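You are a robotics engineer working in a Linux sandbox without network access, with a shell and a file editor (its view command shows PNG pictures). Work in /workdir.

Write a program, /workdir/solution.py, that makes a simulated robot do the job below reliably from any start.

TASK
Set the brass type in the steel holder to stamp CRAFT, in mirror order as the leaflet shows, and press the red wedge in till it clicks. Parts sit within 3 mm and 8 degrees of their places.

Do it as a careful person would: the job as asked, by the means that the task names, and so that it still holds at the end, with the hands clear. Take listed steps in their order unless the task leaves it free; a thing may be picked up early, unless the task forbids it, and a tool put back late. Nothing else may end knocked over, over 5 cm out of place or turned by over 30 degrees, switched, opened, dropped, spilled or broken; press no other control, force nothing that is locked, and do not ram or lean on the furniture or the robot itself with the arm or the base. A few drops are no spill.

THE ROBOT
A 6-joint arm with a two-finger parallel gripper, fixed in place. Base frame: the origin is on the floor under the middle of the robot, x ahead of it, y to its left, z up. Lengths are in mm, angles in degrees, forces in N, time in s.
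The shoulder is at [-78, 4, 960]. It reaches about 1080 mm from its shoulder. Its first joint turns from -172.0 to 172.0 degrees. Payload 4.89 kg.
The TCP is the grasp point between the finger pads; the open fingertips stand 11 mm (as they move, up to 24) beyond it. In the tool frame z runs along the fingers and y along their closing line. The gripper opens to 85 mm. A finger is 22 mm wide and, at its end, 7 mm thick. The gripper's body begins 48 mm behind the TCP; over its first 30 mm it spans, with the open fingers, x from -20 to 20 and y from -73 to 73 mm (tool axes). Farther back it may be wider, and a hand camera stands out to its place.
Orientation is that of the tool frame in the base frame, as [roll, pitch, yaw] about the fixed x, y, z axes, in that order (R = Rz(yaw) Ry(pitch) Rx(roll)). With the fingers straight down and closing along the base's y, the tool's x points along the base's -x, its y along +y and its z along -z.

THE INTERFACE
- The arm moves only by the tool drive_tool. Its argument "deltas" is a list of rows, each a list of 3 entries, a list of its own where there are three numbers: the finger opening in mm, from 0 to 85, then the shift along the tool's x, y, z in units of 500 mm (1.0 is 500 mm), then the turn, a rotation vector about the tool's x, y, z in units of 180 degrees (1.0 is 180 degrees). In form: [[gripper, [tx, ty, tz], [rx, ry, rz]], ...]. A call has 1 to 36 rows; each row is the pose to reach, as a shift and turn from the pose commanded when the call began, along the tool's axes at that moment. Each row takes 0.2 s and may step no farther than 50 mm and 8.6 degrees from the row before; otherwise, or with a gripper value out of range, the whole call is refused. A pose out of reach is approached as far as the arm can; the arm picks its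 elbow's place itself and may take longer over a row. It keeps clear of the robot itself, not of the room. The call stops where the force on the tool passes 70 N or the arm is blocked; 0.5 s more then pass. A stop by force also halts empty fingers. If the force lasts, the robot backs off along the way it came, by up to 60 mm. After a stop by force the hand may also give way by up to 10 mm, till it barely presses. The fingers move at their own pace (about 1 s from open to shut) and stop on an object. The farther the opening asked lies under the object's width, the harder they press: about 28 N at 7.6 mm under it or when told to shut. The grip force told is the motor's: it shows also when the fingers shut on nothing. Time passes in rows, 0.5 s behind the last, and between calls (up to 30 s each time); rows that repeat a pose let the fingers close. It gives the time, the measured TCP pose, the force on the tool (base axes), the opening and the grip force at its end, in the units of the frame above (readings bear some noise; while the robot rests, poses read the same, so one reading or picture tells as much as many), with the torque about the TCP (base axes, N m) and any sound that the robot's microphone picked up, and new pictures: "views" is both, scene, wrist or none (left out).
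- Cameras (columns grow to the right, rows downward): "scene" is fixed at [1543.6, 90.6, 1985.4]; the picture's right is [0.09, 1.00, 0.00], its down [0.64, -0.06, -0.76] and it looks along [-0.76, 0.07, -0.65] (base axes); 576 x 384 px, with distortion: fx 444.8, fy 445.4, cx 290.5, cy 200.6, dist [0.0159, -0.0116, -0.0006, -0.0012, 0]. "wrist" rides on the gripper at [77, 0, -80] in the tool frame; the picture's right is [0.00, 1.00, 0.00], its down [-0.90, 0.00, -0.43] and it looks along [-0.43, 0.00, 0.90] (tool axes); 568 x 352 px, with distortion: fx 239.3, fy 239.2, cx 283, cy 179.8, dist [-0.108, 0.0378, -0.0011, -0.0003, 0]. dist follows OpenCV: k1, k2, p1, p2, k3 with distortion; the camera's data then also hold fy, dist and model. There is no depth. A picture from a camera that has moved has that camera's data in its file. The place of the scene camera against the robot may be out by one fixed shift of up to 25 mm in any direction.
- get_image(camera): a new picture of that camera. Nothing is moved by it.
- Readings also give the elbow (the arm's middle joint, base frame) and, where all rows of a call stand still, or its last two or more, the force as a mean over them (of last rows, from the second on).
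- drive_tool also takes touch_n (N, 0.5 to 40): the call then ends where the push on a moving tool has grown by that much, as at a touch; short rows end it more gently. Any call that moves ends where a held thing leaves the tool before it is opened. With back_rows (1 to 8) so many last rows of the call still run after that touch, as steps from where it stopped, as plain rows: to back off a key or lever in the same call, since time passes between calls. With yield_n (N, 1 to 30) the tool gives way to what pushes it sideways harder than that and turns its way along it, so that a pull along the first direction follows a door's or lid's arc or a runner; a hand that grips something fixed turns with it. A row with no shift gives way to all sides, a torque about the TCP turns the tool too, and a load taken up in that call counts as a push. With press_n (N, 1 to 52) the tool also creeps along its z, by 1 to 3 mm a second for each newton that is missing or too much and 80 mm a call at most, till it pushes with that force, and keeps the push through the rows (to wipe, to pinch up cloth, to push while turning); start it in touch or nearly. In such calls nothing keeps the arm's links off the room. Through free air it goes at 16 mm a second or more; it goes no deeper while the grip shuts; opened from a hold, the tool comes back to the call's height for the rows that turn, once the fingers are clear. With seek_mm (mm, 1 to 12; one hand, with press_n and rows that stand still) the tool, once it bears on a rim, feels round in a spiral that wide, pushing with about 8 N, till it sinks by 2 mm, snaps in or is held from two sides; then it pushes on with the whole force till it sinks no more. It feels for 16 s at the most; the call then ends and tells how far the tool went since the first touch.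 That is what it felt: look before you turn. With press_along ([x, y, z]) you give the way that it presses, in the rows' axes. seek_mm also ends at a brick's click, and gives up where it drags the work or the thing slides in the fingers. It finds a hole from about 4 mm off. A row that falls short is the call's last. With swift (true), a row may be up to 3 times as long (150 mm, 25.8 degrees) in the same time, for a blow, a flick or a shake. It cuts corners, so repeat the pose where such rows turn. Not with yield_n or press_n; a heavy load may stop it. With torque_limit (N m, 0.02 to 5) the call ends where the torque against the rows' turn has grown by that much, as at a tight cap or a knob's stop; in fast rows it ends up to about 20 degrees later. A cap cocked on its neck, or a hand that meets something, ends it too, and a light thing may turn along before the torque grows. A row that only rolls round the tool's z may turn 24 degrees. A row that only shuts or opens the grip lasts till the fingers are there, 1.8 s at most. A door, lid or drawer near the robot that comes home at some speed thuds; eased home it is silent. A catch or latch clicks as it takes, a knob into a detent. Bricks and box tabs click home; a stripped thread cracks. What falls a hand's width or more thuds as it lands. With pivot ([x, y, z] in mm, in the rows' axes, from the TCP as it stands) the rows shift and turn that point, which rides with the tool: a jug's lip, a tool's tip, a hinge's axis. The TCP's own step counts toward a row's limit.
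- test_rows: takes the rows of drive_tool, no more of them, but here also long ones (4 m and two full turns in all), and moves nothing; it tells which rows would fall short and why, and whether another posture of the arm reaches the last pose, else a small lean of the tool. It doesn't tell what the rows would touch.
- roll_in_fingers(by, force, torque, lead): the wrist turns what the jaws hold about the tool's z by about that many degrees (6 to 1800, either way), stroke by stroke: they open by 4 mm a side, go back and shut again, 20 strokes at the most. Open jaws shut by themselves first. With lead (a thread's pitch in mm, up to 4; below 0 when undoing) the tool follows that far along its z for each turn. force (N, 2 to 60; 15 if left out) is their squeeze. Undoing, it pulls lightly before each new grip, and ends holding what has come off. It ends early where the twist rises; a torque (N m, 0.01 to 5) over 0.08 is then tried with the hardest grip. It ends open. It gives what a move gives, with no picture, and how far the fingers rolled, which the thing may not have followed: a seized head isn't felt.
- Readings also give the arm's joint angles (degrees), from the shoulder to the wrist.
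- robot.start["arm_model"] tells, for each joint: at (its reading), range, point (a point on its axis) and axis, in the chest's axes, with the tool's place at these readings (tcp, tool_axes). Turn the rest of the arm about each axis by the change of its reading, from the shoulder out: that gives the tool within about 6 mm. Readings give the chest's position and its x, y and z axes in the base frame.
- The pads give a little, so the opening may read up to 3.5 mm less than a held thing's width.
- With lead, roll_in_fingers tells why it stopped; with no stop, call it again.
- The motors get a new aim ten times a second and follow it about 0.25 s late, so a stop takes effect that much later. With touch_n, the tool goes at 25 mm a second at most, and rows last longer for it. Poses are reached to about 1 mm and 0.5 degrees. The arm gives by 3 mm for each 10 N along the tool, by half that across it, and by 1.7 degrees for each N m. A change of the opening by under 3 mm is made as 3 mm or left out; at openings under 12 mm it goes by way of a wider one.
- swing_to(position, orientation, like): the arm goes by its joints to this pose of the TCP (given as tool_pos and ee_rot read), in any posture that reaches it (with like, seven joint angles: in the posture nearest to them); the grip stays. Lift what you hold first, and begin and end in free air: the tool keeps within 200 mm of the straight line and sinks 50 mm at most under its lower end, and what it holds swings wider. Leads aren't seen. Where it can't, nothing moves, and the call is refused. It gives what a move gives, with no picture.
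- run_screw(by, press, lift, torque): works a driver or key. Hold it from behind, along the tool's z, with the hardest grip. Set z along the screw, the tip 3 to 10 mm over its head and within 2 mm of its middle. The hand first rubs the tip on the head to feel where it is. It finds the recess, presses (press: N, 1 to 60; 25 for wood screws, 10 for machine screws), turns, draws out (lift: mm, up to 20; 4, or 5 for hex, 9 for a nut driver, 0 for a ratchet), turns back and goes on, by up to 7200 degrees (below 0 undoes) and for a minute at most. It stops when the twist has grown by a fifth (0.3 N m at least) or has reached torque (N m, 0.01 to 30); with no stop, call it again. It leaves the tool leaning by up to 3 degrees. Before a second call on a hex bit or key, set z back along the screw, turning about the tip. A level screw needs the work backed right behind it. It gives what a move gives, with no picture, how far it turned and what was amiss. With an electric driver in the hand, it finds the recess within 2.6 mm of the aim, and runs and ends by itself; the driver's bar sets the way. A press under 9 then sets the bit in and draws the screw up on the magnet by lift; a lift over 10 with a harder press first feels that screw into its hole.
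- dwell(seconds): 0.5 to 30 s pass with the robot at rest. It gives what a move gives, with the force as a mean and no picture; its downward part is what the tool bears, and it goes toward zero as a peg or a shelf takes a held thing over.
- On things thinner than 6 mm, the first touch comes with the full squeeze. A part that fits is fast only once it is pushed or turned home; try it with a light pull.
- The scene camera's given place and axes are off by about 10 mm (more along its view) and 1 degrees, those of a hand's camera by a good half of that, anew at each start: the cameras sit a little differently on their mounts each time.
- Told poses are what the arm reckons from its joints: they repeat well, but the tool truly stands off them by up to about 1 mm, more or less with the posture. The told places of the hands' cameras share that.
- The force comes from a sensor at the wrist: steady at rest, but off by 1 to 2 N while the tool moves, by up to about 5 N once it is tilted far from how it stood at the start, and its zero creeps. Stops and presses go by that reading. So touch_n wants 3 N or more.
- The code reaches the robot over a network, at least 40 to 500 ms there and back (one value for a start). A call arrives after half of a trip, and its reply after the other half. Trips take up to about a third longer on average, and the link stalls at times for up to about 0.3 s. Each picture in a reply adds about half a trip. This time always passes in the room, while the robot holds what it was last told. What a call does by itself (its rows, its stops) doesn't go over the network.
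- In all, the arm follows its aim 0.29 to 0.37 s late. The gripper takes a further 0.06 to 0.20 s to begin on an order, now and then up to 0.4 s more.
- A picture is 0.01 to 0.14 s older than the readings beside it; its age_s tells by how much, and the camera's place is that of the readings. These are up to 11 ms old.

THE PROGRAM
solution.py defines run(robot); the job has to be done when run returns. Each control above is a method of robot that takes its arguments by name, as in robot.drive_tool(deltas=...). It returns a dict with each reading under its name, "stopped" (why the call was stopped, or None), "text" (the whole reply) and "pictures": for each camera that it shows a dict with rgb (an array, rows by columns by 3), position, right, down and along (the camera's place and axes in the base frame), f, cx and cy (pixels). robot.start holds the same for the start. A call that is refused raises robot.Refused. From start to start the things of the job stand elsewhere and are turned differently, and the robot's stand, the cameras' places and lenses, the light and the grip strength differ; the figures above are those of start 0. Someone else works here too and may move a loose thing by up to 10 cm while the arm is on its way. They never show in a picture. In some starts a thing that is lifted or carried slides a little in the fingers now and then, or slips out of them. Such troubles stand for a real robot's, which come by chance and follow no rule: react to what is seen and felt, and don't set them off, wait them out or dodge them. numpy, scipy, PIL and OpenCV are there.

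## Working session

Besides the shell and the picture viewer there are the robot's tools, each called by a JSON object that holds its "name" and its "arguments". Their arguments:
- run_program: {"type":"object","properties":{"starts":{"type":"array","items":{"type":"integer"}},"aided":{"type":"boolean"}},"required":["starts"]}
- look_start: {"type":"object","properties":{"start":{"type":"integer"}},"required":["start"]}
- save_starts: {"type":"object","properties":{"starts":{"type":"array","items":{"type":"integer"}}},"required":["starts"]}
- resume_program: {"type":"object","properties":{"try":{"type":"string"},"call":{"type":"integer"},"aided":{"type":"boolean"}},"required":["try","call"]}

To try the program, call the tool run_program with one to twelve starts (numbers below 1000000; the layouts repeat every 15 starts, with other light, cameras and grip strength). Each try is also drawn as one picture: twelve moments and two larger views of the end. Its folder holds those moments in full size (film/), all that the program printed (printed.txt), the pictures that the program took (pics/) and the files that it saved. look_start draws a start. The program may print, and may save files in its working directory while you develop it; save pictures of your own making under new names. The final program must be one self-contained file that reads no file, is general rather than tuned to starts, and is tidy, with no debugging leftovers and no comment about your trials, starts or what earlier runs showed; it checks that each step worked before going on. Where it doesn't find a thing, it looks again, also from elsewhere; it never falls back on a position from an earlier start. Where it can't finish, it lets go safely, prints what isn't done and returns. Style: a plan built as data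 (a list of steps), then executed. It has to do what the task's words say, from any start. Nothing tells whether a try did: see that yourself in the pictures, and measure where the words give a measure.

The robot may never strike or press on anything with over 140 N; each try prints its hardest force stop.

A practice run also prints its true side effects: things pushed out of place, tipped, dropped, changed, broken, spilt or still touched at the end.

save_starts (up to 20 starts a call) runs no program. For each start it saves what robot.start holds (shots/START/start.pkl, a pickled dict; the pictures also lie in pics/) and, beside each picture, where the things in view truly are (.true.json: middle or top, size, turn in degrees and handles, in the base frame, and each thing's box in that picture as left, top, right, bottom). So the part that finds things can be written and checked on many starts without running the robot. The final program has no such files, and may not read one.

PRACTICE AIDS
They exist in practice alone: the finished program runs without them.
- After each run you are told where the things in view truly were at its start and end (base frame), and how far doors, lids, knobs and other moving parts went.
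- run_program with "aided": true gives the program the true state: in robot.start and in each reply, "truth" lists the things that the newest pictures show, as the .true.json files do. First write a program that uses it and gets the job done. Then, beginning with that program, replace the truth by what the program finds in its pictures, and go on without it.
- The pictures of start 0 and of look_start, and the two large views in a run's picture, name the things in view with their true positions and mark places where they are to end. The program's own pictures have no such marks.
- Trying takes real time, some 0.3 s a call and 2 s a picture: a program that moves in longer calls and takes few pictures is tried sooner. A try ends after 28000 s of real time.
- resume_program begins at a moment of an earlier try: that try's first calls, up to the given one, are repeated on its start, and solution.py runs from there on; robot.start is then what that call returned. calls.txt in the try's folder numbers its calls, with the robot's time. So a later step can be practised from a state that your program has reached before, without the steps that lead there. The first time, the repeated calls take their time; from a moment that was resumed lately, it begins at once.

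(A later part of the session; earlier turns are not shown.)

```bash
cd /workdir && cut -c1-200 runs/014_start0/dev.log | grep -v " look \|guess_pose" | awk '/set_letter F/{f=1} f' | grep -v "refit [CRA] " | head -90
```

```text
 408.6 set_letter F ...
 408.6   clear_slot F ...
 416.6       refit F v56  q 0.994 (array([-0.2,  0.1,  0. ]), array([0. , 0. , 0.1])) [[448.9 624.6 752. ] yaw -33.0 tilt 0.0] TRUE [448.0, 625.0, 752.0] yaw -33.0 tilt 0
 419.9       refit F v57  q 0.975 (array([ 0.3, -0.1,  0. ]), array([ 0. ,  0. , -0.9])) [[449.1 624.3 752. ] yaw -33.9 tilt 0.0] TRUE [448.0, 625.0, 752.0] yaw -33.0 tilt 0
 423.0     pick F G([[-4.4  0.  24.8] yaw -0.0 tilt 173.0] w22 c2.4 dn-7) -> True gap 22.0
 423.0   fetch -> None 
 423.0   lower -17.05 ...
 425.2     refit F v58 hand q 0.977 (array([-1.5,  0.8, -2.4]), array([-0. , -1.6, -0. ])) [[546.2 759.9 805.5] yaw -71.2 tilt 1.4] TRUE [545.0, 761.0, 806.0] yaw -71.0 tilt 1
 425.2     refit F v58 hand q 0.935 (array([0.3, 0.6, 0. ]), array([ 0., -0., -0.])) [[546.6 758.2 807.9] yaw -71.2 tilt 0.2] TRUE [545.0, 761.0, 806.0] yaw -71.0 tilt 1
 425.2     fit_holder -> ([[551.8 743.6 764.5] yaw -71.0 tilt 0.0], 0.85) TRUE [551.0, 744.0, 752.0] yaw -71.0 tilt 0
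 429.6     feel [  0.6  -0.5 -14.2] 4.00 2.50 -> False [544.7 764.1 803.1] F [-0.5, 0.0, -0.7] slot [-16.8   0.5  12.6]
 433.5     feel [ -0.  -0. -11.] 4.00 1.20 -> False [543.9 764.2 792.2] F [-0.3, 0.1, 0.1] slot [-17.2  -0.3   1.7]
 436.7     feel [-0. -0. -9.] 3.00 0.60 -> True [543.9 764.1 792.2] F [-0.3, 0.7, 0.5] slot [-17.1  -0.3   1.7]
 443.1   feel [ 2.6 -7.6  0. ] 3.00 0.60 -> False [546.3 757.7 793. ] F [-1.6, 3.5, -0.3] slot [-10.3  -0.1   2.4]
 443.1 set_letter F RAISED Trouble('F did not meet what it is to stand against')
 443.1 recover  ...
 457.0     feel [ -0.  -0. -18.] -> True [385.9 668.2 778.1] F [0.2, 0.4, 0.3] slot [  14.  -184.9  -12.4]
 461.3   set_aside -> None 
 461.3 set_letter F ...
 461.3   clear_slot F ...
 471.8         read_glyph -> [[383.4 669.4 752.3] yaw 150.1 tilt 0.2] 
 471.8       examine F [381.4 670.3 753.6] -> True [[383.4 669.4 752. ] yaw 150.1 tilt 0.0]TRUE [382.0, 670.0, 752.0] yaw 150.0 tilt 0
 471.8     locate F -> None 
 480.0       refit F v63  q 0.969 (array([-0. ,  0.2,  0. ]), array([ 0. ,  0. , -0.2])) [[383.3 669.2 752. ] yaw 149.8 tilt 0.0] TRUE [382.0, 670.0, 752.0] yaw 150.0 tilt 0
 483.4       refit F v64  q 0.922 (array([-0.2,  0.1,  0. ]), array([0. , 0. , 0.9])) [[383.4 669.1 752. ] yaw 150.8 tilt 0.0] TRUE [382.0, 670.0, 752.0] yaw 150.0 tilt 0
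 486.4     pick F G([[-4.4  0.  24.8] yaw -0.0 tilt 173.0] w22 c2.4 dn-7) -> True gap 22.0
 486.4   fetch -> None 
 486.4   lower -17.05 ...
 491.0     refit F v65 hand q 0.957 (array([-0.4,  0.6, -3.7]), array([0. , 1.3, 0. ])) [[546.5 759.  803.6] yaw -70.9 tilt 1.5] TRUE [545.0, 759.0, 805.0] yaw -71.0 tilt 3
 491.0     fit_holder -> ([[552.  743.3 764.5] yaw -71.1 tilt 0.0], 0.93) TRUE [551.0, 744.0, 752.0] yaw -71.0 tilt 0
 495.4     feel [ -0.1  -0.1 -14.3] 4.00 2.50 -> False [544.  763.2 807.4] F [-0.6, -0.3, -0.6] slot [-17.4  -0.4  12.8]
 499.3     feel [ -0.  -0. -11.] 4.00 1.20 -> False [544.5 762.9 796.1] F [0.1, -0.1, -1.0] slot [-16.9  -0.    1.5]
 503.6     feel [-0. -0. -9.] 3.00 0.60 -> True [544.5 762.9 793.4] F [-0.4, 0.1, 0.4] slot [-16.9  -0.   -1.2]
 509.1   feel [ 2.6 -7.6  0. ] 3.00 0.60 -> True [545.4 759.6 794.3] F [-0.1, 0.9, -0.7] slot [-13.5  -0.3  -0.3]
 512.7   feel [-0. -0. -4.] 3.00 0.60 -> True [545.5 759.8 793.3] F [0.0, 0.4, 0.3] slot [-13.7  -0.1  -1.3]
 517.0   check_row v66 ...
 517.0     fit_holder -> ([[552.2 743.  764.5] yaw -71.1 tilt 0.0], 0.86) TRUE [551.0, 744.0, 752.0] yaw -71.0 tilt 0
 517.0     refit F v66  q 0.984 (array([-0.3, -0.2,  0. ]), array([ 0. ,  0. , -0.5])) [[548.  754.6 766. ] yaw -71.5 tilt 0.0] TRUE [546.0, 755.0, 766.0] yaw -71.0 tilt 0
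 517.0 set_letter T ...
 517.0   clear_slot T ...
 519.3       refit T v67  q 0.847 (array([-0.6,  3.1,  0. ]), array([0. , 0. , 0.2])) [[376.8 855.2 752. ] yaw -33.3 tilt 0.0] TRUE [373.0, 852.0, 752.0] yaw 147.0 tilt 0
 522.7       refit T v68  q 0.799 (array([-0.2,  0.4,  0. ]), array([0. , 0. , 0.3])) [[376.9 855.6 752. ] yaw -33.0 tilt 0.0] TRUE [373.0, 852.0, 752.0] yaw 147.0 tilt 0
 525.8     pick T G([[-1.2  0.  25.6] yaw -0.0 tilt 166.0] w22 c2.6 dn-14) -> True gap 22.0
 525.8   fetch -> None 
 525.8   lower -31.70 ...
 528.1     refit T v69 hand q 0.471 None None TRUE [541.0, 774.0, 807.0] yaw 109.0 tilt 0
 528.1   lower -31.70 RAISED Trouble('T has shifted in the fingers')
 528.1 set_letter T RAISED Trouble('T has shifted in the fingers')
 528.1 recover  ...
 541.7     feel [ -0.  -0. -18.] -> True [383.  669.6 777.6] F [0.2, -0.3, 0.2] slot [  13.3 -185.2  -14.1]
 545.8   set_aside -> None 
 545.8 set_letter T ...
 545.8   clear_slot T ...
 555.7         read_glyph -> [[382.6 669.6 752.7] yaw -30.4 tilt 0.4] 
 555.7       examine T [381.3 670.3 751.9] -> True [[382.6 669.6 752. ] yaw -30.4 tilt 0.0]TRUE [381.0, 670.0, 752.0] yaw -30.0 tilt 0
 555.7     locate T -> None 
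 558.8       refit T v74  q 0.986 (array([-0.1,  0.2,  0. ]), array([ 0. ,  0. , -0.1])) [[382.6 669.8 752. ] yaw -30.6 tilt 0.0] TRUE [381.0, 670.0, 752.0] yaw -30.0 tilt 0
 562.2       refit T v75  q 0.972 (array([ 0.1, -0. ,  0. ]), array([0. , 0. , 0.1])) [[382.7 669.7 752. ] yaw -30.5 tilt 0.0] TRUE [381.0, 670.0, 752.0] yaw -30.0 tilt 0
 565.2     pick T G([[-2.9  0.  24.8] yaw -0.0 tilt 173.0] w22 c2.2 dn-7) -> True gap 22.0
 565.2   fetch -> None 
 565.2   lower -31.70 ...
 567.6     refit T v76 hand q 0.954 (array([-0.7,  0.6, -0.7]), array([-0., -5., -0.])) [[542.6 772.6 806.9] yaw -71.0 tilt 4.9] TRUE [541.0, 774.0, 807.0] yaw -71.0 tilt 0
 567.6     fit_holder -> ([[552.  743.4 764.5] yaw -71.0 tilt 0.0], 0.80) TRUE [551.0, 744.0, 752.0] yaw -71.0 tilt 0
 572.0     feel [  0.    0.1 -13.2] 4.00 2.50 -> False [540.8 773.2 804.4] F [-0.3, -0.5, -1.4] slot [-31.8  -0.2  13.1]
 574.8     feel [ -0.  -0. -11.] 4.00 1.20 -> False [541.  773.6 793. ] F [-0.4, 0.0, -0.9] slot [-32.1   0.1   1.7]
 578.5     feel [-0. -0. -9.] 3.00 0.60 -> True [541.  773.5 791.4] F [-0.1, -0.2, 0.0] slot [-32.    0.    0.1]
 584.2   feel [ 2.6 -7.6  0. ] 3.00 0.60 -> True [542.5 769.  792.3] F [-0.3, 1.1, -1.2] slot [-27.3   0.    1. ]
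 587.3   feel [-0. -0. -4.] 3.00 0.60 -> True [542.6 769.3 791.3] F [0.0, 0.2, -0.4] slot [-27.5   0.2   0. ]
 591.5   check_row v77 ...
 591.5     fit_holder -> ([[552.2 742.6 764.5] yaw -71.1 tilt 0.0], 0.94) TRUE [551.0, 744.0, 752.0] yaw -71.0 tilt 0
 591.5     refit F v77  q 0.987 (array([-0.1, -0.1,  0. ]), array([0. , 0. , 0.1])) [[548.2 754.1 766. ] yaw -70.9 tilt 0.0] TRUE [547.0, 755.0, 766.0] yaw -71.0 tilt 0
 591.5     refit T v77  q 0.974 (array([-1.8,  0.2,  0. ]), array([0. , 0. , 0.1])) [[543.1 769.7 766. ] yaw -71.0 tilt 0.0] TRUE [542.0, 771.0, 766.0] yaw -71.0 tilt 0
 591.5 put_wedge  ...
 591.5   clear_slot wedge ...
 623.3       examine wedge [455.8 715.9 755.9] -> True [[456.7 716.3 755.5] yaw 150.4 tilt 0.0]TRUE [455.0, 717.0, 755.0] yaw -30.0 tilt 0
 623.3     locate wedge -> None 
 628.2       refit wedge v85  q 0.008 (array([ 0.2, -0.1,  0. ]), array([ 0. ,  0. , -0.8])) [[456.6 716.6 755.5] yaw 149.6 tilt 0.0] TRUE [455.0, 717.0, 755.0] yaw -30.0 tilt 0
 631.5       refit wedge v86  q 0.008 (array([0.3, 0.1, 0. ]), array([0. , 0. , 0.2])) [[456.3 716.6 755.5] yaw 149.9 tilt 0.0] TRUE [455.0, 717.0, 755.0] yaw -30.0 tilt 0
 634.8     pick wedge G([[-0.2  0.  26.6] yaw -0.0 tilt 166.0] w21 c1.8 dn-14) -> True gap 21.3
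 634.8   fetch -> None 
 634.8   lower -43.30 ...
 639.4     refit wedge v87 hand q 0.001 (array([-0.5,  0.3, -1.7]), array([0. , 2.8, 0. ])) [[539.  782.1 810.2] yaw -71.2 tilt 2.7] TRUE [538.0, 783.0, 810.0] yaw 109.0 tilt 0
 639.4     refit wedge v87 hand q 0.012 (array([ 1. ,  0.3, -0. ]), array([ 0., -0., -0.])) [[539.4 780.7 811.9] yaw -71.2 tilt 0.0] TRUE [538.0, 783.0, 810.0] yaw 109.0 tilt 0
 639.4     fit_holder -> ([[552.  743.2 764.5] yaw -71.0 tilt 0.0], 0.80) TRUE [551.0, 744.0, 752.0] yaw -71.0 tilt 0
 643.8     feel [  0.1  -0.1 -14.2] 4.00 2.50 -> False [536.7 786.2 809.8] F [-0.2, -0.3, -0.7] slot [-43.7  -0.   13.4]
 647.7     feel [ -0.  -0. -11.] 4.00 1.20 -> False [537.4 785.6 798.5] F [-0.3, -0.7, 1.4] slot [-42.9   0.5   2.1]
 650.9     feel [-0. -0. -9.] 3.00 0.60 -> True [537.3 785.5 798.6] F [-0.3, -0.4, 0.0] slot [-42.8   0.3   2.2]
 655.1   check_row v88 ...
 655.1     fit_holder -> ([[551.8 743.1 764.5] yaw -71.1 tilt 0.0], 0.81) TRUE [551.0, 744.0, 752.0] yaw -71.0 tilt 0
 655.1     refit F v88  q 0.987 (array([ 0.2, -0.1,  0. ]), array([ 0. ,  0. , -0.1])) [[547.9 754.3 766. ] yaw -71.2 tilt 0.0] TRUE [547.0, 755.0, 766.0] yaw -71.0 tilt 0
```

```bash
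cd /workdir && cut -c1-200 runs/014_start7/dev.log | grep -v " look \|guess_pose" | awk '/put_wedge/{f=1} f' | grep -v "refit [CRAFT] " | head -40; grep -n "feel.*3.00 0.[56]" runs/014_start7/dev.log | head -7 | cut -c1-200; tail -50 runs/014_start0/calls.txt | cut -c1-250
```

```text
 613.0 put_wedge  ...
 613.0   clear_slot wedge ...
 643.3       examine wedge [ 798.7 -298.3  754.6] -> True [[ 798.2 -297.2  754.7] yaw 60.0 tilt 0.0]TRUE [798.0, -297.0, 755.0] yaw 60.0 tilt 0
 643.3     locate wedge -> None 
 648.5       refit wedge v101  q 0.011 (array([-0.6, -0.2,  0. ]), array([ 0.,  0., -0.])) [[ 798.1 -297.8  754.7] yaw 59.9 tilt 0.0] TRUE [798.0, -297.0, 755.0] yaw 60.0 tilt 0
 652.0       refit wedge v102  q 0.008 (array([ 0.4, -0.1,  0. ]), array([0. , 0. , 0.3])) [[ 798.3 -297.5  754.7] yaw 60.2 tilt 0.0] TRUE [798.0, -297.0, 755.0] yaw 60.0 tilt 0
 655.1     pick wedge G([[-4.5 -0.  24.6] yaw 180.0 tilt 180.0] w21 c2.9 dn0) -> True gap 21.1
 655.1   fetch -> None 
 655.1   lower -43.30 ...
 657.1     refit wedge v103 hand q 0.006 (array([ 1. ,  0.8, -1.5]), array([0. , 2.3, 0. ])) [[ 875.9 -405.3  809. ] yaw 66.4 tilt 2.4] TRUE [875.0, -406.0, 811.0] yaw 67.0 tilt 0
 657.1     refit wedge v103 hand q 0.007 (array([-0.5,  0.9,  0. ]), array([ 0., -0.,  0.])) [[ 875.2 -406.6  810.6] yaw 66.4 tilt 0.2] TRUE [875.0, -406.0, 811.0] yaw 67.0 tilt 0
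 657.1     fit_holder -> ([[ 895.8 -369.5  763.7] yaw 66.7 tilt 0.0], 0.63) TRUE [896.0, -369.0, 752.0] yaw 67.0 tilt 0
 661.6     feel [  1.1  -0.7 -13.6] 4.00 2.50 -> False [ 877.8 -413.3  807.1] F [-0.2, 0.7, 0.8] slot [-43.8  -0.2  13.4]
 665.6     feel [ -0.  -0. -11.] 4.00 1.20 -> False [ 877.4 -412.6  795. ] F [-0.1, 0.2, 0.4] slot [-43.3   0.5   1.3]
 668.9     feel [-0. -0. -9.] 3.00 0.60 -> True [ 877.3 -412.6  794.9] F [0.4, 0.5, 1.2] slot [-43.3   0.6   1.3]
 673.4   check_row v104 ...
 673.4     fit_holder -> ([[ 896.  -369.7  763.7] yaw 66.4 tilt 0.0], 0.76) TRUE [896.0, -369.0, 752.0] yaw 67.0 tilt 0
 673.4     refit wedge v104  q 0.036 (array([1.6, 0.1, 0. ]), array([0. , 0. , 0.8])) [[ 879.2 -407.9  769.3] yaw 67.2 tilt 0.0] TRUE [879.0, -408.0, 770.0] yaw 67.0 tilt 0
 680.8     fit_holder -> ([[ 896.3 -369.2  763.7] yaw 66.6 tilt 0.0], 0.86) TRUE [896.0, -369.0, 752.0] yaw 67.0 tilt 0
 680.8     refit wedge v105  q 0.192 (array([-1.9, -0. ,  0. ]), array([ 0. ,  0. , -0.7])) [[ 878.3 -410.7  769.3] yaw 65.8 tilt 0.0] TRUE [879.0, -408.0, 770.0] yaw 67.0 tilt 0
 680.8 press_wedge  ...
 688.3   check_row v106 ...
 688.3     fit_holder -> ([[ 896.  -369.8  763.7] yaw 66.6 tilt 0.0], 0.77) TRUE [896.0, -369.0, 752.0] yaw 67.0 tilt 0
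 688.3     refit wedge v106  q 0.032 (array([1.6, 0.1, 0. ]), array([0. , 0. , 0.6])) [[ 879.3 -408.   769.3] yaw 67.2 tilt 0.0] TRUE [879.0, -408.0, 770.0] yaw 67.0 tilt 0
 695.7     fit_holder -> ([[ 896.2 -368.9  763.7] yaw 66.5 tilt 0.0], 0.89) TRUE [896.0, -369.0, 752.0] yaw 67.0 tilt 0
 695.7     refit wedge v107  q 0.204 None None TRUE [879.0, -408.0, 770.0] yaw 67.0 tilt 0
 695.7   check_row v106 RAISED Trouble('wedge is not in its place')
 695.7 press_wedge  RAISED Trouble('wedge is not in its place')
 695.7 recover  ...
 697.0 put_wedge  ...
 697.0   clear_slot wedge ...
 730.7       examine wedge [ 879.6 -407.1  769.3] -> True [[ 879.3 -408.7  770. ] yaw 67.7 tilt 0.0]TRUE [879.0, -408.0, 770.0] yaw 67.0 tilt 0
 730.7     locate wedge -> None 
 742.5       refit wedge v115  q 0.031 (array([0.4, 0.2, 0. ]), array([ 0.,  0., -0.])) [[ 879.3 -408.3  770. ] yaw 67.7 tilt 0.0] TRUE [879.0, -408.0, 770.0] yaw 67.0 tilt 0
 746.0       refit wedge v116  q 0.046 (array([-0.2, -0.3,  0. ]), array([ 0. ,  0. , -1.6])) [[ 879.4 -408.6  770. ] yaw 66.1 tilt 0.0] TRUE [879.0, -408.0, 770.0] yaw 67.0 tilt 0
 749.4     pick wedge G([[-4.5 -0.  24.6] yaw 180.0 tilt 180.0] w21 c2.9 dn0) -> True gap 21.4
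 749.4   fetch -> None 
 749.4   lower -43.30 ...
 750.6     refit wedge v117 hand q 0.007 (array([-0.1,  1. , -0.8]), array([0., 1., 0.])) [[ 875.6 -406.7  810.1] yaw 66.4 tilt 1.1] TRUE [875.0, -407.0, 811.0] yaw 66.0 tilt 0
 750.6     refit wedge v117 hand q 0.007 (array([-0.8,  1. ,  0. ]), array([-0., -0., -0.])) [[ 875.2 -407.3  810.9] yaw 66.4 tilt 0.1] TRUE [875.0, -407.0, 811.0] yaw 66.0 tilt 0
85: 334.2     feel [-0. -0. -9.] 3.00 0.60 -> True [ 909.5 -338.5  793.5] F [0.5, 0.0, 1.2] slot [36.6  0.8 -0.2]
86: 340.6   feel [ 4.4 10.1  0. ] 3.00 0.60 -> True [ 911.8 -332.8  795.8] F [-0.6, -1.6, -0.3] slot [42.7  1.   2.1]
87: 346.0   feel [-0. -0. -5.] 3.00 0.50 -> True [ 912.1 -333.1  793.8] F [0.4, -0.1, 0.9] slot [42.6  0.6  0.1]
94: 363.8     feel [-0. -0. -9.] 3.00 0.60 -> True [ 879.9 -406.3  793.5] F [0.5, 0.1, 1.0] slot [-36.3   0.4  -0.2]
95: 370.3   feel [ -4.4 -10.1  -0. ] 3.00 0.60 -> True [ 877.9 -412.5  795.8] F [0.8, 1.6, 0.3] slot [-42.8  -0.2   2.1]
96: 375.3   feel [-0. -0. -5.] 3.00 0.50 -> True [ 877.5 -412.4  794.7] F [0.7, 0.4, 0.7] slot [-42.9   0.2   1. ]
112: 425.7     feel [-0. -0. -9.] 3.00 0.60 -> True [ 909.5 -337.1  788.6] F [0.1, -0.4, 1.0] slot [38.  -0.3 -0.2]
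354 644.9 s drive_tool
355 647.7 s drive_tool
356 649.3 s drive_tool
357 650.9 s drive_tool
358 652.4 s drive_tool
359 654.0 s drive_tool
360 655.1 s drive_tool
361 655.2 s get_image
362 657.1 s drive_tool
363 657.2 s get_image
364 662.5 s drive_tool
365 664.4 s drive_tool
366 664.5 s get_image
367 669.7 s drive_tool
368 671.6 s drive_tool
369 671.7 s get_image
370 676.9 s drive_tool
371 678.7 s drive_tool
372 679.8 s drive_tool
373 683.4 s drive_tool
374 684.5 s drive_tool
375 686.3 s drive_tool
376 686.4 s get_image
377 691.5 s drive_tool
378 693.5 s drive_tool
379 693.6 s get_image
380 698.7 s drive_tool
381 700.5 s drive_tool
382 701.7 s drive_tool
383 705.8 s drive_tool
384 707.0 s drive_tool
385 708.5 s drive_tool
386 710.3 s drive_tool
387 710.4 s get_image
388 715.6 s drive_tool
389 717.5 s drive_tool
390 717.6 s get_image
391 722.7 s drive_tool
392 724.5 s drive_tool
393 725.6 s drive_tool
394 729.2 s drive_tool
395 730.3 s drive_tool
396 731.5 s drive_tool
397 731.6 s get_image
398 733.6 s drive_tool
399 734.8 s drive_tool
400 738.9 s drive_tool
401 740.1 s drive_tool
402 741.4 s drive_tool
403 741.5 s get_image
```

```bash
cd /workdir && cut -c1-200 runs/014_start0/dev.log | grep -v " look \|guess_pose" | awk '/press_wedge/{f=1} f' | grep -v "refit [CRAF] " | head -60; grep -n "HEARD\|STOP" runs/014_start*/dev.log | cut -c1-200; cut -c1-200 runs/014_start13/dev.log | grep -v " look \|guess_pose" | awk '/press_wedge/{f=1} f' | grep -v "refit [CRAFT] \|fit_holder"
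```

```text
 657.1 press_wedge  ...
 664.4   check_row v90 ...
 664.4     fit_holder -> ([[551.6 743.5 764.5] yaw -71.2 tilt 0.0], 0.51) TRUE [551.0, 744.0, 752.0] yaw -71.0 tilt 0
 664.4     refit T v90  q 0.139 None None TRUE [542.0, 769.0, 766.0] yaw -71.0 tilt 0
 664.4     refit wedge v90  q 0.022 (array([0.6, 0.4, 0. ]), array([ 0. ,  0. , -0.8])) [[538.1 784.1 770.1] yaw -72.0 tilt 0.0] TRUE [537.0, 785.0, 770.0] yaw 109.0 tilt 0
 671.6     fit_holder -> ([[552.1 743.2 764.5] yaw -71.0 tilt 0.0], 0.98) TRUE [551.0, 744.0, 752.0] yaw -71.0 tilt 0
 671.6     refit T v91  q 0.977 (array([-0.3,  0.1,  0. ]), array([ 0. ,  0. , -0.6])) [[543.5 768.8 766. ] yaw -71.7 tilt 0.0] TRUE [542.0, 769.0, 766.0] yaw -71.0 tilt 0
 671.6     refit wedge v91  q 0.182 (array([-2.1,  0.4,  0. ]), array([ 0. ,  0. , -0.1])) [[537.7 786.3 770.1] yaw -71.1 tilt 0.0] TRUE [537.0, 785.0, 770.0] yaw 109.0 tilt 0
 686.3   check_row v92 ...
 686.3     fit_holder -> ([[551.5 743.5 764.5] yaw -71.3 tilt 0.0], 0.52) TRUE [551.0, 744.0, 752.0] yaw -71.0 tilt 0
 686.3     refit T v92  q 0.130 None None TRUE [542.0, 769.0, 766.0] yaw -71.0 tilt 0
 686.3     refit wedge v92  q 0.020 (array([0.5, 0.2, 0. ]), array([ 0. ,  0. , -1.8])) [[537.9 784.1 770.1] yaw -73.1 tilt 0.0] TRUE [537.0, 785.0, 770.0] yaw 109.0 tilt 0
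 693.5     fit_holder -> ([[552.  743.2 764.5] yaw -71.1 tilt 0.0], 0.97) TRUE [551.0, 744.0, 752.0] yaw -71.0 tilt 0
 693.5     refit T v93  q 0.978 (array([-0.3,  0.2,  0. ]), array([ 0. ,  0. , -0.4])) [[543.4 768.8 766. ] yaw -71.5 tilt 0.0] TRUE [542.0, 769.0, 766.0] yaw -71.0 tilt 0
 693.5     refit wedge v93  q 0.182 (array([-2.1,  0.3,  0. ]), array([ 0.,  0., -0.])) [[537.6 786.3 770.1] yaw -71.1 tilt 0.0] TRUE [537.0, 785.0, 770.0] yaw 109.0 tilt 0
 707.0 press_wedge  RAISED Trouble('the wedge did not click')
 707.0 recover  ...
 708.5 press_wedge  ...
 710.3   check_row v94 ...
 710.3     fit_holder -> ([[551.6 743.5 764.5] yaw -71.1 tilt 0.0], 0.53) TRUE [551.0, 744.0, 752.0] yaw -71.0 tilt 0
 710.3     refit T v94  q 0.139 None None TRUE [542.0, 769.0, 766.0] yaw -71.0 tilt 0
 710.3     refit wedge v94  q 0.020 (array([0.9, 0.2, 0. ]), array([ 0. ,  0. , -1.9])) [[538.  783.7 770.1] yaw -73.0 tilt 0.0] TRUE [537.0, 785.0, 770.0] yaw 109.0 tilt 0
 717.5     fit_holder -> ([[552.1 743.1 764.5] yaw -71.0 tilt 0.0], 0.98) TRUE [551.0, 744.0, 752.0] yaw -71.0 tilt 0
 717.5     refit T v95  q 0.978 (array([-0.3,  0.2,  0. ]), array([ 0. ,  0. , -0.7])) [[543.5 768.7 766. ] yaw -71.7 tilt 0.0] TRUE [542.0, 769.0, 766.0] yaw -71.0 tilt 0
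 717.5     refit wedge v95  q 0.176 (array([-2.4,  0.4,  0. ]), array([ 0. ,  0. , -1.1])) [[537.7 786.4 770.1] yaw -72.2 tilt 0.0] TRUE [537.0, 785.0, 770.0] yaw 109.0 tilt 0
 731.5   check_row v96 ...
 731.5     fit_holder -> ([[551.7 743.5 764.5] yaw -71.0 tilt 0.0], 0.55) TRUE [551.0, 744.0, 752.0] yaw -71.0 tilt 0
 731.5     refit T v96  q 0.909 (array([0.3, 0.1, 0. ]), array([ 0. ,  0. , -0.6])) [[543.2 768.6 766. ] yaw -71.6 tilt 0.0] TRUE [542.0, 769.0, 766.0] yaw -71.0 tilt 0
 731.5     refit wedge v96  q 0.044 (array([0.8, 0.2, 0. ]), array([ 0. ,  0. , -0.2])) [[538.  783.8 770.1] yaw -71.1 tilt 0.0] TRUE [537.0, 785.0, 770.0] yaw 109.0 tilt 0
 738.9 HEARD snap
 740.1 inspect  ...
 741.4   check_row v97 ...
 741.4     fit_holder -> ([[551.9 743.3 764.5] yaw -71.1 tilt 0.0], 0.99) TRUE [551.0, 744.0, 752.0] yaw -71.0 tilt 0
 741.4     refit T v97  q 0.980 (array([-0.1,  0. ,  0. ]), array([ 0. ,  0. , -0.2])) [[543.3 768.7 766. ] yaw -71.4 tilt 0.0] TRUE [542.0, 769.0, 766.0] yaw -71.0 tilt 0
 741.4     refit wedge v97  q 0.008 (array([0.3, 0.3, 0. ]), array([ 0. ,  0. , -1.5])) [[538.3 784.1 770.1] yaw -72.7 tilt 0.0] TRUE [536.0, 785.0, 769.0] yaw 109.0 tilt 0
 741.4 cpu 42
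runs/014_start0/dev.log:76: 278.1 STOP stopped in row 3: the held thing left the tool; the commanded pose is now the measured one [[372.  590.1 821.6] yaw -152.9 tilt 180.0] bend 92.9
runs/014_start0/dev.log:328: 738.9 HEARD snap
runs/014_start13/dev.log:76: 271.0 STOP stopped in row 3: the held thing left the tool; the commanded pose is now the measured one [[317.7 574.2 820.9] yaw -116.3 tilt 180.0] bend 100.1
runs/014_start13/dev.log:109: 338.9 STOP stopped in row 3: the held thing left the tool; the commanded pose is now the measured one [[358.2 697.4 820.9] yaw -88.0 tilt 180.0] bend 73.6
runs/014_start13/dev.log:308: 688.5 HEARD snap
 638.8 press_wedge  ...
 640.1   check_row v96 ...
 640.1     refit wedge v96  q 0.021 (array([0.7, 0.5, 0. ]), array([ 0. ,  0. , -0.1])) [[423.2 579.4 769.4] yaw 93.7 tilt 0.0] TRUE [424.0, 579.0, 770.0] yaw -87.0 tilt 0
 646.5     refit wedge v97  q 0.181 (array([-2.1,  0.1,  0. ]), array([ 0. ,  0. , -1.1])) [[423.6 576.9 769.4] yaw 92.7 tilt 0.0] TRUE [424.0, 579.0, 770.0] yaw -87.0 tilt 0
 660.1   check_row v98 ...
 660.1     refit wedge v98  q 0.023 (array([0.7, 0.5, 0. ]), array([ 0. ,  0. , -0.3])) [[423.1 579.2 769.4] yaw 93.4 tilt 0.0] TRUE [424.0, 579.0, 770.0] yaw -87.0 tilt 0
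 666.5     refit wedge v99  q 0.187 (array([-2.1,  0. ,  0. ]), array([ 0. ,  0. , -0.5])) [[424.  576.9 769.4] yaw 93.3 tilt 0.0] TRUE [424.0, 579.0, 770.0] yaw -87.0 tilt 0
 678.9 press_wedge  RAISED Trouble('the wedge did not click')
 678.9 recover  ...
 680.4 press_wedge  ...
 681.5   check_row v100 ...
 681.5     refit wedge v100  q 0.034 (array([0.9, 0.5, 0. ]), array([0. , 0. , 0.2])) [[423.3 579.7 769.4] yaw 93.9 tilt 0.0] TRUE [424.0, 579.0, 770.0] yaw -87.0 tilt 0
 688.5 HEARD snap
 689.5 inspect  ...
 690.8   check_row v101 ...
 690.8     refit wedge v101  q 0.016 (array([0.4, 0.5, 0. ]), array([ 0. ,  0. , -0.9])) [[423.2 579.1 769.4] yaw 93.0 tilt 0.0] TRUE [424.0, 579.0, 769.0] yaw -87.0 tilt 0
 690.8 cpu 47
```

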